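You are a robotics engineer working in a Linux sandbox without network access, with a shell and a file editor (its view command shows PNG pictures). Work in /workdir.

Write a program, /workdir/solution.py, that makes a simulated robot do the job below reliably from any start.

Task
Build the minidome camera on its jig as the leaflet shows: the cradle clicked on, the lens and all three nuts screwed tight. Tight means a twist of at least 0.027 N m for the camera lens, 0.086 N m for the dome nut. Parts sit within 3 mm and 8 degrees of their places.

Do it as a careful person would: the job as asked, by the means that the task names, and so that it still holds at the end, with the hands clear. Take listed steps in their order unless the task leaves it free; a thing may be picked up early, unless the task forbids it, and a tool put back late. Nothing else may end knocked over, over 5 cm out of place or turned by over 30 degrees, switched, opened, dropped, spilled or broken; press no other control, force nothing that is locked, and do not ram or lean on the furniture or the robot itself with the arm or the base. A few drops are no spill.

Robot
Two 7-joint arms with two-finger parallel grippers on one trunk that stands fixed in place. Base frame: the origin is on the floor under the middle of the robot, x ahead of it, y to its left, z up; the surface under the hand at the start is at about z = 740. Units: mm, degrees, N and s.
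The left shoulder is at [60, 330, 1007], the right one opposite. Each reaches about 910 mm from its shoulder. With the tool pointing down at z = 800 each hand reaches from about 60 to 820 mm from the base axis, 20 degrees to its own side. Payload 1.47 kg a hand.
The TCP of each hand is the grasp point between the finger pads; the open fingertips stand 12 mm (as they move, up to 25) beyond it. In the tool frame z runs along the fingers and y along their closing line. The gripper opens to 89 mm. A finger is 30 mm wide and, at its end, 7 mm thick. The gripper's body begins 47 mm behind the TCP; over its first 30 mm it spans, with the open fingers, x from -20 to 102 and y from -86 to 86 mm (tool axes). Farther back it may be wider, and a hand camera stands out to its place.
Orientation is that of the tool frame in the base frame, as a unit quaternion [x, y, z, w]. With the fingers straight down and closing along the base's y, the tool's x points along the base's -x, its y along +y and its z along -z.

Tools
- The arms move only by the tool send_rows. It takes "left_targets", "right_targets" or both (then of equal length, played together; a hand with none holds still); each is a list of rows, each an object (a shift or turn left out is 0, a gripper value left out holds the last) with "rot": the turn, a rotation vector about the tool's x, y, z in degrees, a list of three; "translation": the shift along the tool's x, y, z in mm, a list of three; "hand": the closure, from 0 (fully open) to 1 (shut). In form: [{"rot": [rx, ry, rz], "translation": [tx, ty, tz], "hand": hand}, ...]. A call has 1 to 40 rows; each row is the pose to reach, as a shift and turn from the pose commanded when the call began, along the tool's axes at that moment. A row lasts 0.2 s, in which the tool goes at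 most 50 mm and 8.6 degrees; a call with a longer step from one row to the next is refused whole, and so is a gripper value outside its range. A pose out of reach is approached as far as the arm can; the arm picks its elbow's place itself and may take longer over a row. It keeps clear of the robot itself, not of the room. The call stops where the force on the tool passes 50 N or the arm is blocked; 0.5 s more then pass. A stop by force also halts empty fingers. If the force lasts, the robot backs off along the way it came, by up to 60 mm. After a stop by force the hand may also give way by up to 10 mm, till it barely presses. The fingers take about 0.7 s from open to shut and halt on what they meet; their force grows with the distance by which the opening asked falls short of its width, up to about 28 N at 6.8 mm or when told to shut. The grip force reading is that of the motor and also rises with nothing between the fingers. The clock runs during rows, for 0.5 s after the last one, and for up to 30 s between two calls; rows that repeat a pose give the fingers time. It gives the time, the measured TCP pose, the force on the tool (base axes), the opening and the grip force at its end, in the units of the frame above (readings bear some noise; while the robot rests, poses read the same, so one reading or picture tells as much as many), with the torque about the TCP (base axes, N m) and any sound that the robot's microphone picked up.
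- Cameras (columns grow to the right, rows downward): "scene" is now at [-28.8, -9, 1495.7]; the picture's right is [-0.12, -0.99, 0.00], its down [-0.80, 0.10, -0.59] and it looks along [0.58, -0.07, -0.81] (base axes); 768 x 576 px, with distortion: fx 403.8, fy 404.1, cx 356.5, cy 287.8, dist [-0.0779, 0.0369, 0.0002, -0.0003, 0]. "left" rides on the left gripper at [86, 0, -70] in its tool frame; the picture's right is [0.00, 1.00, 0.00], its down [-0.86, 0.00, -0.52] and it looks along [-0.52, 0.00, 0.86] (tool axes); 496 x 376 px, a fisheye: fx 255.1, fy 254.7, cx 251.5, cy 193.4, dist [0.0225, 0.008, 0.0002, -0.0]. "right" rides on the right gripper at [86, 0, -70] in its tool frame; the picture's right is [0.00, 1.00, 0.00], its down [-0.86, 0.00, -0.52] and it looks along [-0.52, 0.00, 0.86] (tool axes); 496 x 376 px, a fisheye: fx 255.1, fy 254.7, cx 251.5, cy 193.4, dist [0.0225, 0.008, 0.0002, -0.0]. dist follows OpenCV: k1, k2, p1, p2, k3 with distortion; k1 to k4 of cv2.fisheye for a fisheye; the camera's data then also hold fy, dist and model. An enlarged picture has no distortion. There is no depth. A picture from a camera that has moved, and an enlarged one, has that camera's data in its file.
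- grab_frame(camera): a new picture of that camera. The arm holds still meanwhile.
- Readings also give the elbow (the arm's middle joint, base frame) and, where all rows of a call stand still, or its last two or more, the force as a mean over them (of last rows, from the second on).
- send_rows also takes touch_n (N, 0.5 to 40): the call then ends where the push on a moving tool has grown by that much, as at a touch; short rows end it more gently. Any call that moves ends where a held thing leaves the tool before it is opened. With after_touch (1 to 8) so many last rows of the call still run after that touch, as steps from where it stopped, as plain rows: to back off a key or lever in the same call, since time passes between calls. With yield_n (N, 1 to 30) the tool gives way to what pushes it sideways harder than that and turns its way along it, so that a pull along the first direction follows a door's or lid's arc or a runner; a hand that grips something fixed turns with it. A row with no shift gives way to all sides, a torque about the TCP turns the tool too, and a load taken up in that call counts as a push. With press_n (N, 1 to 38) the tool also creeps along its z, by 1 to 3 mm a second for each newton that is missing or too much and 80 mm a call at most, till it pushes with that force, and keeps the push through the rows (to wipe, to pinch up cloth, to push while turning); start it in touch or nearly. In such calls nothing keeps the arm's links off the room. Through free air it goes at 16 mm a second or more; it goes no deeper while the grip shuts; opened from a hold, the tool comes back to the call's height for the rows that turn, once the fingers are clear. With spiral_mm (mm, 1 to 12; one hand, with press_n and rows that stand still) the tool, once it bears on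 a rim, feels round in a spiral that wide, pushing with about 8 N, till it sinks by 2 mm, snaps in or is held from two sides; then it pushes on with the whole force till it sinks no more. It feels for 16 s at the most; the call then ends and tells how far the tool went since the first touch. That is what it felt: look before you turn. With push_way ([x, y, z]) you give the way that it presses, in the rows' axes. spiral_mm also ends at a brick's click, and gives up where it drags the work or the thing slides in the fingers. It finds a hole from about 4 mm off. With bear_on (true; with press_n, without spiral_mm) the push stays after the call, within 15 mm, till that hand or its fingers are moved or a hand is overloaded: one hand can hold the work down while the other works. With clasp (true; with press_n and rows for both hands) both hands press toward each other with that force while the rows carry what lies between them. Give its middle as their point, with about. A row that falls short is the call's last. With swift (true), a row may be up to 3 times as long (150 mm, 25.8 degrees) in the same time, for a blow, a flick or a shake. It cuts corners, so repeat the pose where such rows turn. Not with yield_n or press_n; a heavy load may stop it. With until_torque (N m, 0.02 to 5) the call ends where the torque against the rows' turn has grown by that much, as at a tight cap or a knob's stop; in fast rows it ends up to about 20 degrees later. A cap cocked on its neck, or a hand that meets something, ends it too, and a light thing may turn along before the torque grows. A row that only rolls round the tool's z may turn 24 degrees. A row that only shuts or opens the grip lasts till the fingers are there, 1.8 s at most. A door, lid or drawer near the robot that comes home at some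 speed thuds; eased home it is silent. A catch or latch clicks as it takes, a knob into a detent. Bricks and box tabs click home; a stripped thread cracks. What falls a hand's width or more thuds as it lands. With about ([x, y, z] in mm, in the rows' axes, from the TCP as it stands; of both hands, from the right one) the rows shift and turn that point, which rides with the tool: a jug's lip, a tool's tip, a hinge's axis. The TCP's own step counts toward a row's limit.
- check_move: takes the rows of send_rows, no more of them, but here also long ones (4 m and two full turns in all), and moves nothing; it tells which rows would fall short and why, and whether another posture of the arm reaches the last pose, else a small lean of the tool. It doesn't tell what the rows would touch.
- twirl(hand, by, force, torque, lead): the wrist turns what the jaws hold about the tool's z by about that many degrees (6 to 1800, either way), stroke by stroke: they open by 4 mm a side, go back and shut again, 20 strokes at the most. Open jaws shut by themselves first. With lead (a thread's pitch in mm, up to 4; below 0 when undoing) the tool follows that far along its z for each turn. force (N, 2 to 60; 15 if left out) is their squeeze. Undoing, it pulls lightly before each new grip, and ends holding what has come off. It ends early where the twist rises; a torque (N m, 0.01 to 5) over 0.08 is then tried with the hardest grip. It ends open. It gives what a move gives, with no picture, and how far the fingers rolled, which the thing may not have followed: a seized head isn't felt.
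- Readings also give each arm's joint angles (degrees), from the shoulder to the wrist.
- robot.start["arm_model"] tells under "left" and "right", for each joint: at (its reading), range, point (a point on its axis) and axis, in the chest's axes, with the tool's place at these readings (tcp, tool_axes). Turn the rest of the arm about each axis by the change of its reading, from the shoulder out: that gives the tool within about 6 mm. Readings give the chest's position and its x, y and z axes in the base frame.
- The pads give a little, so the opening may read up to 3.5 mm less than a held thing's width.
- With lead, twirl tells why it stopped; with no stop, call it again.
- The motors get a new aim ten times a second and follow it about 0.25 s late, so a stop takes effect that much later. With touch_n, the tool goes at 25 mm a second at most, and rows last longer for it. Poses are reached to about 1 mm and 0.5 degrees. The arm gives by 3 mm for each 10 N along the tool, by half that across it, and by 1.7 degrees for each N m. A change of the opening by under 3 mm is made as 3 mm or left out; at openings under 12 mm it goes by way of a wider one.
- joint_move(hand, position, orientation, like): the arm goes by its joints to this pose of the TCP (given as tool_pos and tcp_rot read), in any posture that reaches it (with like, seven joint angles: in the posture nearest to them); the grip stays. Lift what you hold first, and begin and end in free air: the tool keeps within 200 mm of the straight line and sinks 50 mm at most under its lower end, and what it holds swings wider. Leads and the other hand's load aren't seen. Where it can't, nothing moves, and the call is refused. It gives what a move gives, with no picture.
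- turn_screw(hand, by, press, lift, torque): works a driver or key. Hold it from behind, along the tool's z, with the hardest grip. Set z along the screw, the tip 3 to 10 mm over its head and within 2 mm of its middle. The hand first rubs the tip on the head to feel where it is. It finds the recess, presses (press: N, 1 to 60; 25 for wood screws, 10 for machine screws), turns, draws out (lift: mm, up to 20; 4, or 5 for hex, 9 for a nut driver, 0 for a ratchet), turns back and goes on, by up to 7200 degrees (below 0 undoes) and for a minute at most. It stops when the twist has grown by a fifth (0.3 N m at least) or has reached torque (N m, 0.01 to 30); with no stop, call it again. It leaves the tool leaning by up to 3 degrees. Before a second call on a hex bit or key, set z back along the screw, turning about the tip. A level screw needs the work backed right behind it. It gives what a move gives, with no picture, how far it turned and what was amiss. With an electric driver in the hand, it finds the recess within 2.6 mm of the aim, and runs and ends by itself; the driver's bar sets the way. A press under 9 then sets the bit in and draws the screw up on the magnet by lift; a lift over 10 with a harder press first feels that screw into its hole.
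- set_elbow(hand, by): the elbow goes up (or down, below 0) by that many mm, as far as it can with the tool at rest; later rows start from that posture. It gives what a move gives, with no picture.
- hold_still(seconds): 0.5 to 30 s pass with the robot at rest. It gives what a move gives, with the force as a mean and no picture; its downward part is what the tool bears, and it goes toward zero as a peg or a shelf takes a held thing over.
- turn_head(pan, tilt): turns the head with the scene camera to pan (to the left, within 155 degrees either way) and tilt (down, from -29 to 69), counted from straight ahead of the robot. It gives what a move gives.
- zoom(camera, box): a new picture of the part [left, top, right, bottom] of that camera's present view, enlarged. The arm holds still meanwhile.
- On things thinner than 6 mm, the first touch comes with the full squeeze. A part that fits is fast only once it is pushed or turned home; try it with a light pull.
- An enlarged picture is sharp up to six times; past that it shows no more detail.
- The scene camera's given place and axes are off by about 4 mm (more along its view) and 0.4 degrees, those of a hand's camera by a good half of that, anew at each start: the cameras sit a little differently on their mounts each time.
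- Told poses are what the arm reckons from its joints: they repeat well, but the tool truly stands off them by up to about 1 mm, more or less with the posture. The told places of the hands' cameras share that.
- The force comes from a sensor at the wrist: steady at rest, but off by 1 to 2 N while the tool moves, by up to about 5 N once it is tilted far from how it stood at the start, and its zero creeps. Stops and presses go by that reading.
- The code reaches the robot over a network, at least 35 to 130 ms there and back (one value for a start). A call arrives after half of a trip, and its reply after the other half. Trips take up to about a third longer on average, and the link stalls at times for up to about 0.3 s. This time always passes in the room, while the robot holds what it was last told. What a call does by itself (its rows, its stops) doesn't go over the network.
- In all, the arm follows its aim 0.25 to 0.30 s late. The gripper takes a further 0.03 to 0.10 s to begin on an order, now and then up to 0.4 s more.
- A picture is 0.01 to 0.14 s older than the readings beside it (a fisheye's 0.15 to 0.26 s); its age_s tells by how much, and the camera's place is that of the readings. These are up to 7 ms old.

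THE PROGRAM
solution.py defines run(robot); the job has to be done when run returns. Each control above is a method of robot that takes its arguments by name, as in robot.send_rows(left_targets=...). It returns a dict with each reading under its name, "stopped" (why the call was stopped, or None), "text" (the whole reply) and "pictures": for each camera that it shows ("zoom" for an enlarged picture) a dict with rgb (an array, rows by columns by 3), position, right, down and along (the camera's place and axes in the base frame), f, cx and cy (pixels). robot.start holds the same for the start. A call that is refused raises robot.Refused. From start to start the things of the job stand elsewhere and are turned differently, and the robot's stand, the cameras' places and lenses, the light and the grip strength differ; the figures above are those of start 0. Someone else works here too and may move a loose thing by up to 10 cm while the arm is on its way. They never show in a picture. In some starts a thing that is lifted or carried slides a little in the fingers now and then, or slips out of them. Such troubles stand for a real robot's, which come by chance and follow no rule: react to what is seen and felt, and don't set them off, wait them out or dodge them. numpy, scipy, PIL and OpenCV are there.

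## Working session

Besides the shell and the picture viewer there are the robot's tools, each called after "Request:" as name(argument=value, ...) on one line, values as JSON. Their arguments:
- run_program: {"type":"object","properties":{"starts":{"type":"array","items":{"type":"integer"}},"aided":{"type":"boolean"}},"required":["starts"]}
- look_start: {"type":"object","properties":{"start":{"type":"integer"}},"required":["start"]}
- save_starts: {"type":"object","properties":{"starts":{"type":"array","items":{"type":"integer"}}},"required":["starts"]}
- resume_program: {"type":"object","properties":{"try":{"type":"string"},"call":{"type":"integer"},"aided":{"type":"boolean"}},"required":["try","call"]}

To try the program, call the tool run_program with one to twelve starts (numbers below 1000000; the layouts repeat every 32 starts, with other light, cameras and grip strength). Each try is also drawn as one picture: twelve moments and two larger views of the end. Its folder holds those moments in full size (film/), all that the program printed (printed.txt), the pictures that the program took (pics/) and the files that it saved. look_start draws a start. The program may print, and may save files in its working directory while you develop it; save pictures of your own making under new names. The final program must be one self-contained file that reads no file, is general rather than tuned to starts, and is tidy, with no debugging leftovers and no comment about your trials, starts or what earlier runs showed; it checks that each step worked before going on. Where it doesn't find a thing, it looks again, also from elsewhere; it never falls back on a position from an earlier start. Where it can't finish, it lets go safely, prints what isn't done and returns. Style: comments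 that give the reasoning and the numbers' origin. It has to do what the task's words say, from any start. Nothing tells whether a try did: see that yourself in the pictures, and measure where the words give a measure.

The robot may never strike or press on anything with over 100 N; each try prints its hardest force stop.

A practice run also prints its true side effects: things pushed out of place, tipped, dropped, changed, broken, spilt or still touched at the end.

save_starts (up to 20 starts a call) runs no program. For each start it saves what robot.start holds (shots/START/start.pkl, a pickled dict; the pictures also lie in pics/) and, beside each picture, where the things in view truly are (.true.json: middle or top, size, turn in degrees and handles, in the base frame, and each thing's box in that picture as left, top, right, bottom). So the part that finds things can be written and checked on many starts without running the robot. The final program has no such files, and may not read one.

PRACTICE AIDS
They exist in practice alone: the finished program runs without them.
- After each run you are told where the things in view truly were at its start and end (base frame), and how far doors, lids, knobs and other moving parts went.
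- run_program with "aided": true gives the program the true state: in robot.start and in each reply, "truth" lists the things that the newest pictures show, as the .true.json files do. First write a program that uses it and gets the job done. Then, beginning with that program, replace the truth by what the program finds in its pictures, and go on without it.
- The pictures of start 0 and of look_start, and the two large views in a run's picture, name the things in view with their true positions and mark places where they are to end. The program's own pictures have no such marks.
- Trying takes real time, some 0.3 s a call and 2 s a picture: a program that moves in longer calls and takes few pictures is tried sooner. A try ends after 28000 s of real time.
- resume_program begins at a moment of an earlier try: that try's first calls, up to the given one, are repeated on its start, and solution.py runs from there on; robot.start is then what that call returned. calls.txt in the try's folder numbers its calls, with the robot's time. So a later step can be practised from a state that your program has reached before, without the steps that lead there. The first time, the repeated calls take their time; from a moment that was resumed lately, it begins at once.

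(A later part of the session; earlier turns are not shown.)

```bash
cd /workdir; cat src/75_bench*
```

```text
# ---------------------------------------------------------------- what is known of the bench

FREE = [3, 3, 3, 5, 5, 5]       # spread for fitting a thing that may lie askew
# Shares of a shape's edges that agree with a picture: about 0.8 where the part is, 0.5 for a black part between
# the black fingers, and under 0.3 where there is no such part.
# Tried every way up, a shape can reach 0.55 on other things.
PLAIN, CLEAR, SURE, PRESENT, FAINT = 0.72, 0.62, 0.52, 0.36, 0.25


class Hunt:
    """The search for a part in one picture, in any attitude. The stencil of its colour, if there is one, leads it."""

    def __init__(self, view, kind, solids, blockers, stencil):
        self.view, self.kind, self.solids, self.blockers, self.stencil = view, kind, solids, blockers, stencil

    def lying(self, place, yaws, leans, heights):
        """Poses along the line of sight to a place, with the lowest point at each height, leaning every way."""
        poses = []
        for yaw, lean in itertools.product(yaws, leans):
            for heading in range(0, 360, 360 if lean in (0, 180) else 45 if lean < 25 else 15 if len(yaws) < 4 else 45):
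                pose = turn(z=heading) @ turn(y=lean) @ turn(z=yaw - heading * (lean < 25))
                pose = shift(*place) @ pose @ shift(z=-self.kind.height / 2)
                lowest = carry(pose, self.kind.points)[:, 2].min()
                poses += [slid(self.view, pose, place, height - lowest) for height in heights]
        return poses

    def credit(self, pose, by_colour=True):
        """How far to believe a fit, up to 1. A few edges agree anywhere, so a pose that is much hidden counts for less.

        So does one that would stick in other things, or lacks the part's colour; as faces seen at a slant mirror the
        wood, two thirds of it will do. A lens or nut that stands on its head looks like an upright one sunk in the
        bench by 4 mm, twice what the camera may misjudge.
        """
        view, kind = self.view, self.kind
        points, filling = carry(pose, outline(kind.solids)), carry(pose, kind.filling)
        pixels = view.project(filling)
        seen = in_sight(filling, view.eye, self.blockers) & view.shows(pixels)
        factors = [2 * seen.mean(), 1.1 - 2 * inside_any(self.blockers, points).mean()]
        if kind.thread:
            factors.append(1 - (TABLE - 2 - points[:, 2].min()) / 6)
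        if self.stencil and by_colour and seen.any():
            factors.append(max(1.5 * self.stencil.sample(pixels[None, seen]).mean(), 0.6))
        return np.clip(factors, 0, 1).prod()

    def best(self, place, distance, *attitudes):
        """The best fit within distance of a place: its pose and the share of its edges that agree, times its credit."""
        view, solids, blockers = self.view, self.solids, self.blockers
        starts = search(self.stencil or view, solids, self.lying(place, *attitudes), distance, keep=10)
        if starts:      # off its place a shape is seen at another angle, so it is laid out anew where it seems to be
            place = carry(starts[0], [0, 0, self.kind.height / 2])
            starts += search(view, solids, self.lying(place, *attitudes), min(distance, 6), blockers, keep=14)
        fits = [fit(view, solids, start, FREE, blockers) for start in starts]
        # Of two fits that agree about as well, the one that accounts for more edges is the likelier.
        return max([(pose, share * self.credit(pose)) for pose, share in fits], default=(None, 0.0),
                   key=lambda found: found[1] * len(Trace(view, solids, found[0], blockers).points) ** 0.2)


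class Thing:
    """One part, and what is believed of it."""

    def __init__(self, kind, pose, sure=True, level=True):
        self.kind, self.pose = kind, pose
        self.sure = sure        # it has been made out clearly
        self.level = level      # its height and lean are known from what bears it, not from a picture
        self.bias = 0.0         # how much too high the hand's camera sees it
        self.held = None        # its pose in the tool frame, while it is in a hand
        self.haven = None       # where it can be put down if it does not go in
        self.free_turn = kind.thread.free if kind.thread else 0

    def solids(self):
        return moved(self.kind.solids, self.pose)

    def shapes(self):
        """How it may look now, in its own frame: the fingers squash the hood by some per cent."""
        if self.kind is not HOOD or self.held is None:
            return [self.kind.solids]
        return [moved(HOOD.solids, inverse(self.held) @ np.diag([1, squash, 1, 1]) @ self.held)
                for squash in np.arange(1, 0.92, -0.015)]

    def middle(self):
        return carry(self.pose, [0, 0, self.kind.height / 2])

    def tolerance(self):
        """Differences in height and lean that one picture plainly tells; the larger the part, the finer."""
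        if self.kind.radius > 35:
            return (0.9, 1.0) if self.held is not None else (2.0, 1.5)
        return 2.5, 4.0

    def observe(self, view, distance, blockers, rests=(), stencil=None):
        """Puts the pose right from a picture, and returns whether the part is there, within distance.

        The believed height and lean are kept unless the picture plainly says otherwise. Where the shape fits poorly,
        it is tried leaning; a loose part is tried every way up, at all the heights where it may rest.
        """
        kind, loose = self.kind, len(rests) > 0
        turns = (-6, -3, 0, 3, 6) if kind.period else None
        pose, found, support, solids = max(((*sight(view, solids, self.pose, distance, blockers, turns), solids)
                                            for solids in self.shapes()), key=lambda sighting: sighting[2])
        hunt = Hunt(view, kind, solids, blockers, stencil)
        free, share = fit(view, solids, found, FREE, blockers)
        if loose:
            support, share = support * hunt.credit(found, not self.sure), share * hunt.credit(free, not self.sure)
        slight = np.degrees(np.arcsin(np.minimum(np.array([3, 7, 14]) / (2 * kind.radius), 0.4)))     # an edge lifted
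        any_yaw, some_yaws = (np.arange(0, kind.period or 1, step) for step in (10, 30))
        attitudes = ((any_yaw, [0]), ([0], [75, 90]), (any_yaw, [180]), (None, slight), (some_yaws, [30, 45, 60]))
        # Among many heights the likeliest two, the bench and the jig, would be lost; they get a round of their own.
        for heights, (yaws, leans) in itertools.product((rests[:2] if loose else [pose[2, 3]], rests[2:]), attitudes):
            if share < PLAIN and len(heights) and (loose or yaws is None):
                if yaws is None:
                    yaws = [yaw_of(pose), yaw_of(free)] if kind.period and loose else [yaw_of(pose)]
                other, agreeing = hunt.best(self.middle(), distance + 4, yaws, leans, heights)
                if agreeing > max(share + 0.06, (SURE if stencil else CLEAR) * loose):
                    free, share = other, agreeing
        height, lean = self.tolerance()
        differs = abs(free[2, 3] - self.bias - pose[2, 3]) > height or lean_of(inverse(pose) @ free) > lean
        askew = share > support - 0.03 and (differs or not self.level)
        if (share if askew else support) < (SURE if loose else PRESENT):
            return False
        if not askew:
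            self.pose = pose
            self.bias = np.clip(found[2, 3] - pose[2, 3], -2, 2) if loose else self.bias
            return True
        # A part that seems to hover over the bench or the jig, or to be sunk in, in truth lies on it.
        short = TABLE + np.array([0, JIG_HEIGHT]) - carry(free, kind.points)[:, 2].min()
        rise = min(short, key=abs) if loose and np.abs(short).min() < 4 else -self.bias
        spin = yaw_of(inverse(self.pose) @ free)
        self.pose = slid(view, free, carry(free, [0, 0, kind.height / 2]), rise) @ turn(z=kind.showing(spin) - spin)
        self.level = loose and abs(short[0]) < 4 and lean_of(free) < lean
        if self.level:
            self.pose = upright([*self.pose[:2, 3], TABLE], yaw_of(self.pose))
        return True


class Bench:
    """The jig, the side wall, the fixtures, and the parts: loose ones and those built in."""

    def __init__(self, wall):
        self.jig, self.wall, self.fixtures = None, wall, []
        self.loose, self.built = [], []
        self.leads = {}         # for a kind of part, where one was when something last went wrong
        self.barred = []        # poses on the way to which the fingers met something
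        self.survey = self.known = self.tall = None
        self.settled = None     # map cells where, at the first look, there was something other than wood or a part

    def take_stock(self, views):
        """Finds the parts that are still to be built in, in pictures from the head.

        Kinds whose patches look alike are told apart by their edges, the most telling shapes first. What fits
        clearly is dealt out first; a part that lies askew fits poorly and gets what is left.
        """
        self.survey = survey = Survey(views)
        self.wall, self.known = survey.wall(self.jig), survey.cover(JIG, self.jig)
        self.tall = wider_than(survey.clutter(self.known), 120, 8)
        self.loose, wanted = [], list(ORDER[len(self.built):])
        taken = self.taken(survey, strict=self.settled is not None)
        sightings = {kind: survey.sightings(kind, taken, self.jig) for kind in PATCHES if kind in wanted}
        for needed in (SURE, FAINT):
            for kind, seen in sightings.items():
                for pose, support in seen:
                    if kind in wanted and support > needed and not taken[cell(pose[:2, 3])]:
                        suspect = kind in self.leads and norm(gap(self.leads[kind], pose)[:2]) < 15
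                        self.loose.append(Thing(kind, pose, sure=support > SURE and not suspect))
                        wanted.remove(kind)
                        taken |= survey.cover(kind.bulk, pose)
        if self.settled is None:
            self.settled = ndimage.distance_transform_edt(~survey.clutter(self.taken(survey) | self.known)) < 5
        self.map_fixtures()

    def taken(self, survey, strict=False):
        """The cells of a survey that are accounted for or beyond the wall; if strict, the settled ones too."""
        covers = [survey.cover(thing.kind.bulk, thing.pose) for thing in self.loose + self.built if thing.sure]
        beyond = np.indices(MAP_SIZE)[1] + MAP_CORNER[1] < self.wall + 8
        return np.any([self.tall, beyond, *covers, *[self.settled] * strict], axis=0)

    def map_fixtures(self):
        """All else that is not bare wood is a fixture.

        One picture gives no heights. Cables and stands are low, cartons and devices are a hand high,
        and anything as wide as the leaflet rises to its height a little behind its foot.
        """
        for thing in self.loose + self.built:
            self.known |= self.survey.cover(thing.kind.bulk, thing.pose)
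        low = self.survey.clutter(self.known)
        bulky = wider_than(low, 50, 14) & ~self.known
        behind = ndimage.distance_transform_edt(self.tall) > 45
        self.fixtures = [(height, ndimage.distance_transform_edt(~mask))
                         for height, mask in ((13, low), (90, bulky), (270, behind)) if mask.any()]

    def hints(self, kind, survey):
        """The likeliest places for a missing part: new patches of its colour, then old ones of about its shape."""
        new = survey.sightings(kind, self.taken(survey, strict=True), self.jig)
        old = survey.sightings(kind, self.taken(survey) | ~self.settled, self.jig)
        return [Thing(kind, pose, sure=False) for pose, _ in new[:5] + [one for one in old[:2] if one[1] > FAINT]]

    def space(self, without=None, lenience=0.0):
        if self.survey is None:
            # Until the bench has been looked over, keep 14 cm above it and short of whatever stands at its back.
            return Space(self.wall, [box(2000, 3000, 0, TABLE + 140), box(400, 3000, 0, 1100, shift(1020))])
        things = [thing for thing in self.loose + self.built if thing is not without]
        solids = [solid for thing in things for solid in moved(thing.kind.bulk, thing.pose)]
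        return Space(self.wall, solids + moved(JIG, self.jig), self.fixtures, lenience, self.barred)

    def free_spots(self, arm, radius, without=None):
        """Places on the bare bench that the arm reaches with ease and that have room all round."""
        spots = np.array([(x, y, TABLE + 6, 0) for x in range(380, 680, 20) for y in range(-300, 320, 20)], float)
        spots = spots[np.linalg.norm(spots[:, :2] - arm.chain.shoulder[:2], axis=1) < 640]
        spots = spots[spots[:, 1] > self.wall + 200]
        room = self.space(without).room(spots, table=False) - radius
        chosen = []
        for k in np.argsort(-room):
            if room[k] > min(45, room.max() - 5) and all(norm(spots[k, :2] - spot) > 55 for spot in chosen):
                chosen.append(spots[k, :2])
        return chosen

    def near(self, place, without):
        return [thing for thing in self.loose + self.built
                if thing.sure and thing is not without and norm(thing.pose[:2, 3] - place[:2]) < 120]

    def blockers(self, place, without=None):
        """The shapes near a place that may hide what lies there."""
        return [solid for thing in self.near(place, without) for solid in thing.solids()]

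    def alike(self, thing):
        """Points all through the other parts, where they share a colour with this one."""
        colours, points = set(PATCHES[thing.kind][0]), np.zeros((0, 3))
        for other in self.near(thing.middle(), thing):
            if colours & set(PATCHES[other.kind][0]):
                points = np.r_[points, carry(other.pose, other.kind.filling)]
            elif 'black' in colours and other.kind in BLACK_BITS:
                points = np.r_[points, carry(other.pose, other.kind.filling[BLACK_BITS[other.kind]])]
        return points

    def rests(self, thing):
        """The heights at which a loose part may have come to lie: on the bench, on the jig, or on the work."""
        near = norm(gap(self.jig, thing.pose)[:2]) < 110
        top = max([TABLE, *[part.pose[2, 3] + part.kind.height for part in self.built if near]])
        return np.r_[TABLE, np.arange(TABLE + JIG_HEIGHT, max(top, TABLE + JIG_HEIGHT) + 7, 12)]

    def in_the_way(self):
        """Loose parts within the base's outline (63 mm from its middle), or high enough to meet the hand near it."""
        def crowds(thing):
            points = carry(inverse(self.jig @ NEST) @ thing.pose, thing.kind.points)
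            return np.any(np.hypot(*points[:, :2].T) < np.where(points[:, 2] > 33, 90, 66))
        return [thing for thing in self.loose if crowds(thing)]

    def way_out(self, thing):
        """The direction and distance that take a small part 3 mm clear of the bare jig's pegs."""
        if not self.built and thing.kind.radius < 35:
            hull = cv2.convexHull(carry(thing.pose, thing.kind.points)[:, :2].astype(np.float32))
            pegs, ways = carry(self.jig, [(*at, 0) for at in PEGS])[:, :2], polar(1, np.arange(0, 360, 15)).T
            for distance in range(40):
                depths = [max(cv2.pointPolygonTest(hull, tuple(at - distance * way), True) for at in pegs)
                          for way in ways]
                if min(depths) < -7:
                    return ways[np.argmin(depths)], distance
        return np.zeros(2), 0

    def under(self, kind):
        return next(thing for thing in self.built if thing.kind is SITS_ON[kind])

    def seat_of(self, kind):
        """The pose that a part of this kind has when it is home."""
        if kind is BASE:
            return self.jig @ NEST
        under = self.under(kind)
        yaw = yaw_of((under if under.kind.period else self.built[0]).pose)
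        seat = upright([*under.pose[:2, 3], self.jig[2, 3] + kind.seat], yaw)
        if kind is NUT:
            return seat @ radial(STUD_CIRCLE, THIRDS[sum(thing.kind is NUT for thing in self.built)])
        return seat

    def is_home(self, thing):
        """Whether this is the part that is due, and in its place within the 3 mm and 8 degrees that the job allows."""
        kind = thing.kind
        if kind is not ORDER[len(self.built)]:
            return False
        off = inverse(self.seat_of(kind)) @ thing.pose
        height, lean = thing.tolerance()
        return (norm(off[:2, 3]) < 3 and abs(off[2, 3] - kind.proud) < height and lean_of(off) < lean
                and abs(kind.showing(yaw_of(off))) < 8)

    def build_in(self, thing):
        kind, seat = thing.kind, self.seat_of(thing.kind)
        turned = kind.showing(yaw_of(thing.pose) - yaw_of(seat))
        thing.pose = upright([*thing.pose[:2, 3], seat[2, 3] + kind.proud], yaw_of(seat) + turned)
        thing.level = True
        self.loose.remove(thing)
        self.built.append(thing)
```

```bash
cd /workdir; cat src/70_plan* src/78_strokes*
```

```text
# ---------------------------------------------------------------- keeping clear

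LINK_MARGIN, HAND_MARGIN, FINGER_MARGIN = 15.0, 8.0, 2.0       # mm; the link balls are true to about 5 mm
VIA_SCATTER = np.array([1, 1, 1, 0.7, 0.2, 0.5, 0])      # it is the shoulder and the elbow that dodge


def placed(balls, pose):
    return np.c_[carry(pose, balls[:, :3]), balls[:, 3]]


class Space:
    """What a moving arm has to keep clear of: the side wall, the bench top, fixtures and shapes.

    Fixtures come as (height, map of the distance to their footprint). lenience is taken off all margins.
    barred lists poses of the tool that the fingers could not get to, whatever the model says.
    """

    def __init__(self, wall, solids, fixtures=(), lenience=0.0, barred=()):
        self.wall, self.fixtures, self.lenience, self.barred = wall, fixtures, lenience, barred
        self.back = np.array([solid.back for solid in solids])
        self.rounding = np.array([0.0 if solid.square else solid.profile[:, 0].max() for solid in solids])
        self.low, self.high = np.array([solid.low for solid in solids]), np.array([solid.high for solid in solids])

    def room(self, balls, table=True):
        """The free distance round each ball."""
        local = np.einsum('nij,mj->mni', self.back[:, :3, :3], balls[:, :3]) + self.back[:, :3, 3]
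        beside = np.maximum(np.abs(local[..., :2]) - self.high[:, :2] + self.rounding[:, None], 0)
        beside = np.maximum(np.hypot(beside[..., 0], beside[..., 1]) - self.rounding, 0)
        beyond = np.maximum(np.maximum(self.low[:, 2] - local[..., 2], local[..., 2] - self.high[:, 2]), 0)
        free = [np.hypot(beside, beyond).min(axis=1), balls[:, 1] - self.wall]
        if table:
            free.append(balls[:, 2] - TABLE)
        cells = balls[:, :2] - MAP_CORNER
        mapped = np.clip(cells, 0, np.array(MAP_SIZE) - 1).astype(int)
        for height, distance in self.fixtures:
            beside = distance[mapped[:, 0], mapped[:, 1]] + np.maximum(-cells[:, 0], 0)
            free.append(np.hypot(beside, np.maximum(balls[:, 2] - TABLE - height, 0)))
        return np.min(free, axis=0) - balls[:, 3] + self.lenience

    def body_slack(self, chain, joints):
        """How much nearer the links and the gripper's body could come to anything."""
        links, hand = chain.link_balls(joints), placed(HAND_BALLS, chain.pose(joints))
        room = self.room(np.vstack([links, hand]))
        return min(room[:len(links)].min() - LINK_MARGIN, room[len(links):].min() - HAND_MARGIN)

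    def finger_slack(self, tool, opening):
        """The same for the fingers at a part, where they may come right down to the bench."""
        balls = placed(finger_balls(opening), tool)
        if (balls[:, 2] - balls[:, 3]).min() < TABLE - 0.5 - self.lenience:
            return -1.0
        for pose in self.barred:
            if norm(gap(pose, tool)[:3]) < 6 and abs(pose[:3, 1] @ tool[:3, 1]) > 0.95:
                return -1.0
        return self.room(balls, table=False).min() - FINGER_MARGIN

    def slack(self, chain, joints, opening):
        """The same for the whole arm in free travel, where the fingers too keep well away."""
        fingertips = self.room(placed(finger_balls(opening), chain.pose(joints))).min() - LINK_MARGIN
        return min(self.body_slack(chain, joints), fingertips)

    def postures(self, chain, tool, opening):
        """The best few postures at a pose in free air: roomy ones, with the elbow little swung."""
        free = [joints for joints in chain.postures(tool) if self.slack(chain, joints, opening) >= 0]
        return sorted(free, key=lambda joints: abs(joints[2]) / 3 - min(self.body_slack(chain, joints), 25))[:4]

    def allows(self, chain, joints, poses):
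        """Whether rows can lead the arm from this posture through the poses."""
        for pose in [*between(chain.pose(joints), poses[0]), *poses[1:]]:
            joints = chain.solve(joints, pose)
            if not chain.sound(joints) or self.body_slack(chain, joints) < 0:
                return False
        return True

    def route(self, chain, start, end, opening):
        """Postures to pass on a joint move from start to end: none if the straight way is free, else one.

        An arm that is already too near something may stay that near, but not come nearer.
        """
        floor = min(0.0, self.slack(chain, start, opening), self.slack(chain, end, opening)) - 0.3

        def free(first, second):
            count = int(np.abs((second - first) / [3, 3, 3, 3, 6, 6, 10]).max()) + 3
            return all(self.slack(chain, first + (second - first) * share, opening) > floor
                       for share in np.r_[0.02, np.arange(1, count) / count])

        if free(start, end):
            return [end]
        chance = np.random.default_rng(0)
        for scatter in np.linspace(8, 35, 300):
            via = start + (end - start) * chance.uniform(0.1, 0.9) + scatter * chance.normal(size=7) * VIA_SCATTER
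            if chain.sound(via) and self.slack(chain, via, opening) > 8 and free(start, via) and free(via, end):
                return [via, end]
        return None


# ---------------------------------------------------------------- ways to take, carry and turn a part

SPARE = 7.0          # mm that each open finger stands off a part it is to take
AJAR = 6.0           # mm that the fingers open between two strokes at a thread
BACK_OFF = 100.0     # from this far back along the fingers the camera has its first look
HOVER = 14.0         # mm between a held part and what takes it, for the camera to see both
FIRST_TURN = 25.0    # degrees that a threaded part is started by, before the hand lets go of it

Plan = namedtuple('Plan', 'arm joints hold goal hover lenience')
Stance = namedtuple('Stance', 'arm joints hold swing')


def gape(kind, hold):
    return min(kind.span(hold) + 2 * SPARE, FULLY_OPEN)


def grips(kind, hold):
    """The openings by which the fingers close; coming at full speed, they would flick a light part away."""
    width = kind.span(hold)
    return (width + 3.1, width - 1.1) if kind is HOOD else (width + 2, width - 2, 0)


def pinch(width, tip, way, tilt, across=0.0):
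    """The tool's pose with the fingertips at the height tip. A tilt is about the closing line, so the pads stay flat.

    The pad's lower corner has a radius of 4.3 mm and lies 11.7 mm off the middle; the more the hand tilts,
    the more that corner does the holding.
    """
    corner = 11.7 * np.clip(tilt / 25, -1, 1)
    height = tip + 4.3 + (11.7 - abs(corner)) * abs(np.sin(np.radians(tilt)))
    return upright((0, 0, height), way) @ DOWN @ turn(y=tilt) @ shift(corner, across, 4.3 - tip_depth(width))


def grasps(kind, tilt):
    """The tool's poses, in the part's frame, in which the fingers can hold it."""
    return [shift(kind.aside) @ pinch(kind.width, kind.tip, way, tilt, across)
            for way in kind.ways for across in kind.across]


def pinches(kind, tip, ways, tilt):
    """Poses good enough to get a part out of a tight spot: where the hand leans little, an end of the pads will do."""
    return [shift(*polar(end, way)) @ pinch(kind.width, tip, way, tilt)
            for end in ((0, 8, -8) if abs(tilt) < 10 else (0,)) for way in ways]


def makeshifts(kind, tilt):
    """Such poses for an upright part, a little higher up than its proper ones."""
    if kind in (BASE, SEAL):
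        return []
    return pinches(kind, kind.tip + 1.7, SIDES if kind is BOARD else kind.ways, tilt)


def footings(thing):
    """Level frames under the middle of a toppled part, with x toward its top, or along a side if it is upside down."""
    kind, pose = thing.kind, thing.pose
    foot = [*thing.middle()[:2], carry(pose, kind.points)[:, 2].min()]
    if lean_of(pose) < 150:
        return [upright(foot, bearing((0, 0), pose[:2, 2]))]
    return [upright(foot, yaw_of(pose @ DOWN) + way) for way in kind.ways]


def righting(thing):
    """The tool's pose over a footing from which it can roll a toppled part upright.

    The hand leans 15 degrees toward the part's top and later swings to 55 the other way, where its body is 1 cm off
    the bench; the part falls the last 20 degrees by itself. For either corner of the pads to clear the bench in its
    turn, they take it only 3 mm deep and 5 mm off their middle, and no lower than 8 mm.
    """
    height = max(thing.middle()[2] - carry(thing.pose, thing.kind.points)[:, 2].min(), 8)
    return shift(z=height) @ turn(y=15) @ turn(z=180) @ DOWN @ shift(5, 0, 3 - tip_depth(thing.kind.width))


def carrying(space, thing, hold, end):
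    """Poses of a held part on its way to end: straight up, across as low as is safe, and straight down.

    Carried low, a part that slips has little way to fall; at 25 mm it still clears any small part on the bench.
    """
    kind = thing.kind
    rim = [(*polar(kind.radius - 6, angle), 6, 6) for angle in range(0, 360, 30)]
    hand = placed(np.vstack([finger_balls(kind.span(hold)), HAND_BALLS]), hold)
    balls = np.vstack([(0, 0, 6, 6), (0, 0, kind.height - 2, 6), rim, hand])

    def at(pose, height):
        return raised(pose, height - pose[2, 3])

    def safe(pose):
        return next((height for height in TABLE + np.arange(25, 125, 8)
                     if space.room(placed(balls, at(pose, height))).min() > 12), TABLE + 125)

    stations = [thing.pose, *between(thing.pose, end, mm=36)]
    legs = [max(safe(pose) for pose in [first, *between(first, second, mm=12)])
            for first, second in zip(stations, stations[1:])]
    heights = np.maximum([thing.pose[2, 3] + 20, *legs], [*legs, end[2, 3]])
    way = between(thing.pose, at(thing.pose, heights[0]), mm=25)
    for station, height in zip(stations[1:], heights[1:]):
        way += between(way[-1], at(station, height), mm=48, degrees=8.3)
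    return way + between(way[-1], end, mm=25)


def errand(space, thing, hold, goal, hover):
    """The tool's poses from where it takes a part to where it lets go of it."""
    way = [thing.pose, *carrying(space, thing, hold, raised(goal, hover)), goal]
    if thing.kind.thread:
        way.append(goal @ turn(z=-FIRST_TURN))
    return [pose @ hold for pose in way]


def best_plan(arm, space, thing, holds, goals, hover, whim, suits=lambda tool: True):
    """Tries holds, the roomiest first, with the goals that need the least turning. Returns a Plan or None.

    Of equally roomy holds, it prefers those that bring the wrist's last joint near the angle whim.
    """
    chain, ranked = arm.chain, []
    for hold in holds:
        tool = thing.pose @ hold
        slack = space.finger_slack(tool, gape(thing.kind, hold))
        if slack >= 0 and chain.may_reach(tool):
            ranked.append((abs(chain.roll(tool) - whim) / 60 - min(slack, 8), len(ranked), hold))
    for _, _, hold in sorted(ranked):
        near = [goal for goal in goals if suits(goal @ hold) and chain.may_reach(goal @ hold)]
        near.sort(key=lambda goal: abs(chain.roll(goal @ hold) - chain.roll(thing.pose @ hold))
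                  + abs(chain.roll(goal @ hold) - whim) + norm(goal[:3, 3] - thing.pose[:3, 3]))
        postures = space.postures(chain, thing.pose @ hold @ shift(z=-BACK_OFF), FULLY_OPEN) if near else []
        for goal in near[:9] if postures else []:
            way = errand(space, thing, hold, goal, hover)
            for joints in postures:
                if space.allows(chain, joints, way):
                    return Plan(arm, joints, hold, goal, hover, space.lenience)
    return None


def best_stance(arm, space, pose, holds, opening, swing, whim):
    """A posture above a built-in part, from which the hand can come down on it and turn by swing either way."""
    chain = arm.chain
    for hold in sorted(holds, key=lambda hold: abs(chain.roll(pose @ hold) - whim)):
        way = [pose @ turn(z=swing * share) @ hold for share in (0, 0.33, 0.67, 1, 0.5, 0, -0.33, -0.67, -1)]
        if chain.may_reach(way[0]) and all(space.finger_slack(tool, opening) >= 0 for tool in way):
            for height in (70, 45):
                for joints in space.postures(chain, raised(way[0], height), opening):
                    if space.allows(chain, joints, way):
                        return Stance(arm, joints, hold, swing)
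    return None


# ---------------------------------------------------------------- screwing

class Strokes:
    """Screws a part down stroke by stroke. The hand turns about the part's own axis, so it may well be tilted.

    Angles count clockwise from the stance. The fingers stay at the height for the part at home, and sink by half
    a millimetre in each stroke: that follows the pitch and presses lightly enough to start the thread.
    """

    LEAST_STEP = 4.0       # degrees; the pads and the wrist wind up by about that much

    def __init__(self, stance, thing, home):
        self.arm, self.hold, self.swing = stance.arm, stance.hold, stance.swing
        self.kind, self.home = thing.kind, home
        self.ajar = thing.kind.width + AJAR
        self.angle = 0.0

    def tool(self, angle):
        return raised(self.home, -0.25 * (1 + angle / self.swing)) @ turn(z=-angle) @ self.hold

    def arc(self, end, opening, step=8.2):
        """Steps on to an angle, and one more for the arm to catch up."""
        angles = np.linspace(self.angle, end, int(abs(end - self.angle) / step) + 2)[1:]
        self.angle = end
        return [(self.tool(angle), opening) for angle in [*angles, end]]

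    def run_down(self, angle):
        """Turns blindly by up to an angle, in swift rows."""
        steps = []
        for _ in range(int(angle / (2 * self.swing))):
            for end, during, after in ((-self.swing, self.ajar, 0), (self.swing, 0, self.ajar)):
                steps += [*self.arc(end, during, step=25.1), (self.tool(end), after)]
        self.arm.play(steps, swift=True)

    def twist(self):
        """The torque about the part's axis that works against the hand, in N m."""
        arm = self.arm
        return arm.torque[2] + np.cross(arm.tool[:3, 3] - self.home[:3, 3], arm.force)[2] / 1000

    def tighten(self):
        """Turns on until the part is tight.

        The twist is read at rest, between steps too short to overshoot. The highest reading counts, as it comes and
        goes once the fingers slip on the knurling. The sensor's zero shifts with the hand's pose, so that is read
        with the fingers open, both before and after each stroke.
        """
        arm, thread = self.arm, self.kind.thread
        turned, firmest = 0.0, 0.0
        while turned < thread.free + 720:
            arm.play(self.arc(-self.swing, self.ajar, step=25.1), swift=True)
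            zero, peak, step = self.twist(), 0.0, self.LEAST_STEP
            arm.grip(0)
            while peak < thread.torque and self.angle < self.swing:
                arm.play(self.arc(min(self.angle + step, self.swing), 0))
                peak = max(peak, self.twist() - zero)
                step = max((thread.torque - max(peak, firmest)) / thread.stiffness, self.LEAST_STEP)
            turned += self.angle + self.swing
            arm.grip(self.ajar)
            firmest = max(firmest, peak - max(self.twist() - zero, 0))
            # A weak grip slips a little short of the aim, which leaves that much to spare.
            if firmest > thread.torque * (0.9 if turned < 720 else 0.75):
                return
        raise Trouble(f'the {self.kind.name} does not get tight')
```

```bash
cd /workdir; cat src/30_parts* src/45_survey*
```

```text
# ---------------------------------------------------------------- the parts, as measured (mm)
# A part's origin is the middle of its underside. Assembled, its x axis points away from the gland.

THIRDS = (0, 120, 240)
PINS = ((15, 15), (-6, -15))
STUD_CIRCLE, STUD_TOP = 54.0, 31.5


def radial(radius, angle):
    return turn(z=angle) @ shift(radius)


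def tube(inner, outer, bottom, top, at=None):
    return Solid([(inner, bottom), (outer, bottom), (outer, top), (inner, top)], at)


def spot(radius, height, at=None):
    """A flat round mark."""
    return rod(radius, height - 0.02, height, at)


def peg(radius, bottom, top, tip, taper, at):
    return Solid([(0, bottom), (radius, bottom), (radius, top - taper), (tip, top), (0, top)], at)


class Kind:
    """One sort of part: its shape, how the fingers take it, and where it sits above the jig's top.

    period is the turn after which it looks the same (0 if it is round). width is what the fingers close on, with
    their tips at the height tip, aside and across from its middle; ways are the hand's turns that fit its sides.
    seat is the height of its underside when it is home. Above that, it first meets what takes it at guide, is let
    go at drop where the fingers can go no lower, and rests at proud until it is clicked or screwed home.
    """

    def __init__(self, name, solids, period, width, tip, seat, guide, ways=range(0, 360, 15), aside=0.0,
                 across=(0.0,), drop=0.0, proud=0.0, thread=None, bulk=None):
        self.name, self.solids, self.period, self.seat, self.guide = name, solids, period, seat, guide
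        self.width, self.tip, self.ways, self.aside, self.across = width, tip, ways, aside, across
        self.drop, self.proud, self.thread, self.bulk = drop, proud, thread, bulk or solids
        self.points = outline(self.bulk)
        self.height, self.radius = self.points[:, 2].max(), np.hypot(*self.points[:, :2].T).max()
        grid = np.mgrid[-self.radius:self.radius:2, -self.radius:self.radius:2, 0.9:self.height:2].reshape(3, -1).T
        self.filling = grid[inside_any(solids, grid)]

    def showing(self, angle):
        """What shows of a turn about the part's own axis."""
        return wrapped(angle, self.period) if self.period else 0.0

    def span(self, hold):
        """What the fingers close on from a pose in the part's frame: its height, if they take it end to end."""
        return self.height if abs(hold[2, 1]) > 0.7 else self.width


# free: degrees that a part can be turned blindly, a little short of its stop. torque: the twist to reach, in N m.
# stiffness: how fast the twist may grow, in N m a degree. swings: how far the hand may turn each way, the best first.
Thread = namedtuple('Thread', 'free torque stiffness swings')
SIDES = (0, 90, 180, 270)

# The jig's origin is the middle of its four screws, on its top.
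PEGS = [(x, side * y) for side in (1, -1) for x, y in ((49.65, 13.6), (21.65, 41.6), (-16.55, 51.9), (-40.15, 38.3))]
JIG = [box(153.8, 158.4, -12, 0),
       *[rod(2.85, 0, 0.6, shift(x, y)) for x in (-67.6, 67.6) for y in (-70, 70)],
       *[peg(4, 0, 10, 2.25, 2.9, shift(*at)) for at in PEGS]]
JIG_HEIGHT = RACK_HEIGHT = 12.0       # the rack is what the sealing ring waits on
NEST = shift(-2.35)

# The base is taken across its 84 mm drum, 4.3 mm off the middle: there the fingers pass between lugs and pegs.
BASE = Kind('dome base', [
    Solid([(0, 0), (42, 0), (42, 12), (34.55, 12), (34.55, 15.5), (31.9, 15.5), (31.9, 5), (0, 5)]),
    *[rod(9, 0, 11.9, radial(STUD_CIRCLE - 5, angle), core=(5, 0)) for angle in THIRDS],
    *[peg(2.5, 11.9, STUD_TOP, 1.4, 1.9, radial(STUD_CIRCLE, angle)) for angle in THIRDS],
    *[Solid([(0, 5), (3.85, 5), (3.85, 12), (2, 12), (2, 16.9), (0.9, 19.1), (0, 19.1)], shift(*at)) for at in PINS],
    *[rod(2.9, 5, 12, shift(*at)) for at in ((15, -15), (-15, 15), (-16, -15))],
    peg(5.5, 0, 17.3, 3, 4.8, shift(-41.5, 0, 6.3) @ turn(y=-90))],
    period=360, width=84, tip=6.5, seat=0, guide=10, ways=(0, 180), aside=4.3, drop=1.0)
# The sealing ring squashes at 1 N and is pinched by its wall, 37 mm off its middle.
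SEAL = Kind('sealing ring', [tube(36, 41, 0, 4)],
            period=0, width=7.5, tip=0.4, seat=12, guide=3.5, across=(37, -37), drop=2.5)
# The board is too thin for its edges and is taken by its plug.
BOARD = Kind('camera board', [
    box(42, 42, 0, 2), box(14, 14, 2, 12, chamfer=1.3), box(4.5, 18, 2, 7, shift(-18.5, 3)),
    box(12, 5, 2, 3, shift(-1.9, 17.7)), box(5, 12, 2, 3, shift(17.8, 0)), box(8, 5, 2, 3, shift(8.2, -17.7)),
    *[spot(2.8, 2.3, shift(*at)) for at in PINS]],
    period=360, width=14, tip=5.8, seat=12, guide=7.1, ways=(0, 180), aside=1.5, drop=2.0)
CRADLE = Kind('sensor cradle', [
    box(24, 24, 0, 10),
    Solid([(0, 10), (14.8, 10), (14.8, 19), (13.57, 19), (12.36, 17.8), (12.36, 12.2), (0, 12.2)], square=True)],
    period=90, width=29.6, tip=7.5, seat=14, guide=10, ways=SIDES, proud=1.3)
BLOCK = Kind('sensor block', [
    box(24, 24, 0, 14.9), box(5, 5, 14.9, 15.2),
    Solid([(6.23, 14.9), (8.48, 14.9), (8.48, 19.9), (7.04, 19.9), (6.23, 19.05)])],
    period=90, width=24, tip=7.8, seat=26.2, guide=6.8, ways=SIDES)
# The lens has three turns to go, onto a hard stop. Tight is 0.027 N m; the wrist's sensor alone scatters by that much.
LENS = Kind('camera lens', [Solid([(0, 0), (5.2, 0), (5.9, 0.7), (5.9, 3.8), (8, 3.8), (8, 16.4), (7.3, 17.7),
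                                   (5.8, 17.7), (0, 17.7)])],
            period=0, width=16, tip=5.5, seat=42.3, guide=3.8, proud=1.8, thread=Thread(950, 0.09, 0.02, (60, 37, 25)))
INFRARED = Kind('infrared ring', [
    tube(9.1, 19.95, 0, 7.95), *[spot(2.1, 8.5, radial(16.27, angle)) for angle in range(0, 360, 30)]],
    period=30, width=39.9, tip=1.5, seat=41.1, guide=19)
# The hood is soft. Squeezed by 0.3 to 2 mm it is held and still fits over the lens.
HOOD = Kind('lens hood', [Solid([(8.63, 0), (12.47, 0), (12.47, 10.9), (9.45, 10.9), (8.63, 10.1)])],
            period=0, width=24.9, tip=2.0, seat=49.1, guide=11, drop=2.5)
# The clear dome gives no edges to rely on, but it is in the way, and it is what the fingers take.
COVER = Kind('dome cover', [
    Solid([(34, 0), (42, 0), (42, 6), (26.8, 12), (26.7, 12), (26.7, 6)]),
    *[tube(2.93, 9, 0, 5.9, radial(STUD_CIRCLE, angle)) for angle in THIRDS],
    *[box(9, 16, 0, 5.9, radial(45, angle)) for angle in THIRDS]],
    period=120, width=58.8, tip=13.5, seat=16, guide=15.5,
    bulk=[*[rod(*step) for step in ((42, 0, 7), (37, 7, 9), (33, 9, 11), (29.4, 11, 37), (27, 37, 46), (21, 46, 55.5))],
          *[rod(9, 0, 5.9, radial(STUD_CIRCLE - 5, angle), core=(5, 0)) for angle in THIRDS]])
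# A nut has almost six turns to go and then squeezes the seal. Tight is 0.086 N m; the fingers slip at 0.15 to 0.2.
NUT = Kind('dome nut', [Solid([(3.52, 0), (6, 0), (6, 3.9), (8.5, 3.9), (8.5, 14), (2.82, 14), (2.82, 0.8)])],
           period=0, width=17, tip=6.5, seat=21.9, guide=9.6, proud=4.5, thread=Thread(2000, 0.14, 0.003, (50, 37, 25)))

ORDER = (BASE, SEAL, BOARD, CRADLE, BLOCK, LENS, INFRARED, HOOD, COVER, NUT, NUT, NUT)      # the leaflet's steps
SITS_ON = {SEAL: BASE, BOARD: BASE, CRADLE: BOARD, BLOCK: CRADLE, LENS: BLOCK, INFRARED: LENS, HOOD: LENS,
           COVER: BASE, NUT: BASE}
CLOSED = BASE.solids + moved(COVER.solids, shift(z=COVER.seat))      # the base with the cover on it


def fingers(opening):
    """The two fingertips in the tool frame: a 2 mm pad on a slightly larger plate."""
    solids = []
    for side in (1, -1):
        at = shift(0, side * opening / 2, tip_depth(opening)) @ turn(x=-90 * side)
        solids += [rod(3.4, 0, 2.05, shift(z=-21.1) @ at, core=(11.4, 15.6)),
                   rod(4.3, 2.05, 7.05, shift(z=-20.7) @ at, core=(11.65, 15.7))]
    return solids


def knuckles(opening):
    """What else of the gripper can hide things from the hand camera."""
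    tip, half = tip_depth(opening), opening / 2
    return [box(56, 104, -90, -47),
            *[box(20, 6.5, tip - 50, tip - 9, shift(0, side * (half + 10.4))) for side in (1, -1)],
            *[box(24, 34, tip - 70, tip - 39, shift(0, side * (half + 17))) for side in (1, -1)]]


# ---------------------------------------------------------------- the bench from above

TABLE = 740.0
MAP_CORNER, MAP_SIZE = np.array([270.0, -660.0]), (740, 1200)      # all that the arms can reach, 1 mm a cell
# Colours as logarithms of (brightness, red over green, blue over green), each relative to the wood around,
# which takes out the light and the camera's cast.
COLOURS = {'wood': [(0.1, 0, 0), (-0.3, 0, 0), (-0.6, 0, 0), (0.25, -0.1, 0.02)],
           'pale': [(0.2, -0.15, 0.2), (-0.2, -0.14, 0.22)], 'slate': [(-0.7, -0.19, 0.35)],
           'black': [(-1.5, -0.1, 0.2), (-1.1, -0.08, 0.17)], 'blue': [(-0.7, -0.7, 0.95)],
           'green': [(-0.5, -0.9, -0.2)], 'red': [(-1.2, 0.65, 0.25), (-0.6, 0.5, 0.2)],
           'brass': [(-0.7, 0.2, -1.0)], 'brown': [(-0.5, 0.19, -0.06), (-1.1, 0.22, -0.05)]}
# What each part shows from above: the colours that join into its patch, and that patch's usual area in mm2.
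PATCHES = {BASE: (('pale',), 6500), COVER: (('pale',), 4600), SEAL: (('blue',), 1400), BOARD: (('green',), 1100),
           INFRARED: (('red',), 1100), NUT: (('brass',), 340), CRADLE: (('slate', 'black'), 1200),
           BLOCK: (('pale', 'slate', 'black', 'blue'), 600), HOOD: (('slate', 'black'), 580),
           LENS: (('slate', 'black', 'blue'), 330)}
BLACK_BITS = {BASE: BASE.filling[:, 0] < -42, BOARD: BOARD.filling[:, 2] > 2}      # the gland; the plug and the chips
LEVEL = [3, 3, 0, 0, 0, 3]       # spread for fitting a thing that stands level at a known height


def disc(radius):
    return cv2.getStructuringElement(cv2.MORPH_ELLIPSE, (2 * radius + 1,) * 2)


def log_colour(rgb):
    red, green, blue = np.log(rgb + 4).transpose(2, 0, 1)
    return np.dstack([green, red - green, blue - green])


def classify(colour):
    """The name of the nearest colour, for each pixel."""
    weight = np.float32([0.3, 1, 0.8])       # brightness varies most, with the slope of a face and with shade
    misses = [np.min([(((colour - np.float32(one)) * weight) ** 2).sum(axis=2) for one in some], axis=0)
              for some in COLOURS.values()]
    return np.array(list(COLOURS))[np.argmin(misses, axis=0)]


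def stencil_of(view, kind, alike):
    """The view in shades: 1 where it has a part's colours, but under a half at the points alike, which are other things.

    Most of the view is taken to be wood or jig. Pale parts and the glossy board have no colour to rely on.
    """
    if kind in (BASE, BOARD, BLOCK, COVER):
        return None
    colour = log_colour(view.smooth)
    mask = np.isin(classify(colour - np.median(colour, axis=(0, 1))), PATCHES[kind][0])
    if kind is NUT:      # where brass glares, its colour is washed out
        mask |= view.smooth[..., 0] > 245
    weight = np.ones(mask.shape, np.float32)
    for point, pixel in zip(alike, view.project(alike).astype(int)):
        cv2.circle(weight, tuple(pixel), int(3 * view.scale(point)), 0.45, -1)
    mask = cv2.morphologyEx(np.float32(mask), cv2.MORPH_CLOSE, disc(2)) * weight
    stencil = copy.copy(view)
    stencil.smooth, stencil.grain = cv2.GaussianBlur(np.dstack([mask] * 3), (0, 0), 2), 0.01
    return stencil


def blots(stencil, kind, near):
    """Patches of a stencil that are about a part's size, each as a point level with near, the nearest first."""
    per_mm = stencil.scale(near)
    mask = cv2.morphologyEx(np.uint8(stencil.smooth[..., 0] > 0.5), cv2.MORPH_OPEN, disc(int(per_mm)))
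    _, _, stats, middles = cv2.connectedComponentsWithStats(mask)
    sizes = stats[1:, cv2.CC_STAT_AREA] / per_mm ** 2 / PATCHES[kind][1]
    rays = np.c_[(middles[1:] - stencil.centre) / stencil.focus, np.ones(len(sizes))] @ stencil.pose[:3, :3].T
    points = stencil.eye + rays * (near[2] - stencil.eye[2]) / rays[:, 2:]
    return sorted(points[(sizes > 0.2) & (sizes < 2.5)], key=lambda point: norm(point - near))


class Survey:
    """Pictures laid side by side on the bench top (rows along x, columns along y) and sorted by colour."""

    def __init__(self, views):
        self.views = views
        cells = np.indices(MAP_SIZE).reshape(2, -1).T + MAP_CORNER
        points = np.c_[cells, np.full(len(cells), TABLE + 6)]
        self.rgb, inset = np.zeros((*MAP_SIZE, 3), np.float32), np.zeros(MAP_SIZE)
        for view in views:
            pixels = view.project(points).reshape(*MAP_SIZE, 2)
            within = np.minimum(pixels, view.size - 1 - pixels).min(axis=2)
            self.rgb[within > inset] = view.sample(pixels)[within > inset]
            inset = np.maximum(inset, within)
        self.rgb[inset == 0] = np.median(self.rgb[inset > 0], axis=0)
        colour = log_colour(self.rgb)
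        # Wood is what most of the bench shows: first take it from the whole, then from 6 cm around each cell.
        self.classes = classify(colour - np.median(colour[inset > 0], axis=0))
        wood = self.mask('wood').astype(np.float32)[..., None] + 1e-3
        near = ndimage.gaussian_filter(np.dstack([colour * wood, wood])[::10, ::10], (6, 6, 0))
        self.classes = classify(colour - cv2.resize(near[..., :3] / near[..., 3:], MAP_SIZE[::-1]))

    def mask(self, *names):
        return np.isin(self.classes, names).astype(np.uint8)

    def patches(self, names, area):
        """Middles of the patches of these colours with about that area; fringes under 3 mm wide are dropped."""
        mask = cv2.morphologyEx(self.mask(*names), cv2.MORPH_OPEN, disc(1))
        _, _, stats, middles = cv2.connectedComponentsWithStats(cv2.morphologyEx(mask, cv2.MORPH_CLOSE, disc(2)))
        return [middle[::-1] + MAP_CORNER for middle, size in zip(middles[1:], stats[1:, cv2.CC_STAT_AREA])
                if 0.45 < size / area < 1.9]

    def view_of(self, point):
        return max(self.views, key=lambda view: np.minimum(view.project(point), view.size - view.project(point)).min())

    def jig(self):
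        """The jig's pose and how well it fits; its pegs tell which way it faces."""
        found = [(None, 0.0)]
        for middle in self.patches(('brown',), 24000):
            place = np.r_[middle, TABLE + JIG_HEIGHT]
            poses = [upright(place, yaw) for yaw in range(0, 360, 5)]
            found.append(locate(self.view_of(place), JIG, poses, 30, LEVEL, keep=4))
        return max(found, key=lambda one: one[1])

    def wall(self, jig):
        """The y at which the bench meets the side wall: the sharpest step from dark to light right of the jig."""
        profile = np.log(np.median(self.rgb[:500, :int(jig[1, 3] - MAP_CORNER[1]) - 150, 1], axis=0) + 4)
        step = profile[6:] - profile[:-6]
        return MAP_CORNER[1] + (np.argmax(step) + 3 if step.max() > 0.1 else 0)

    def cover(self, solids, pose):
        """The cells that a shape hides, with 6 mm to spare."""
        eye, points = self.view_of(pose[:3, 3]).eye, carry(pose, outline(solids))
        cells = (eye + (points - eye) * (TABLE + 6 - eye[2]) / (points[:, 2:] - eye[2]))[:, :2] - MAP_CORNER
        mask = np.zeros(MAP_SIZE, np.uint8)
        cv2.fillConvexPoly(mask, cv2.convexHull(cells[:, ::-1].astype(np.int32)), 1)
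        return cv2.dilate(mask, disc(6)) > 0

    def clutter(self, known):
        """Cells with something on them that is not wood and not known; lone specks are dropped."""
        return cv2.morphologyEx((1 - self.mask('wood')) * ~known, cv2.MORPH_OPEN, disc(1)) > 0

    def sightings(self, kind, taken, jig):
        """Poses that a kind of part could have outside the taken cells, each with how well it fits, the best first."""
        found = []
        for middle in self.patches(*PATCHES[kind]):
            if taken[cell(middle)]:
                continue
            view = self.view_of(np.r_[middle, TABLE])
            on_jig = inside_any(JIG[:1], carry(inverse(jig), [[*middle, TABLE + 6]]))[0]
            foot = TABLE + (JIG_HEIGHT if on_jig else RACK_HEIGHT if kind is SEAL else 0)
            # A patch's middle is the middle of the part's body, seen at a slant.
            place = slid(view, shift(*middle), [*middle, TABLE + 6], foot + min(kind.height / 2, 10) - TABLE - 6)
            poses = [upright([*place[:2, 3], foot], yaw) for yaw in np.arange(0, kind.period or 1, 7.5)]
            found.append(locate(view, kind.solids, poses, 4 + kind.radius / 3, LEVEL))
        return sorted(found, key=lambda one: -one[1])


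def cell(place):
    """The map's row and column under a place."""
    return tuple(np.clip(place[:2] - MAP_CORNER, 0, np.array(MAP_SIZE) - 1).astype(int))


def wider_than(mask, width, gaps):
    """The parts of a mask that are at least this wide, once its gaps of up to twice that size are closed."""
    closed = ndimage.distance_transform_edt(ndimage.distance_transform_edt(~mask) <= gaps) > gaps
    core = ndimage.distance_transform_edt(ndimage.binary_fill_holes(closed)) > width / 2
    return ndimage.distance_transform_edt(~core) <= width / 2 + 2 if core.any() else core
```

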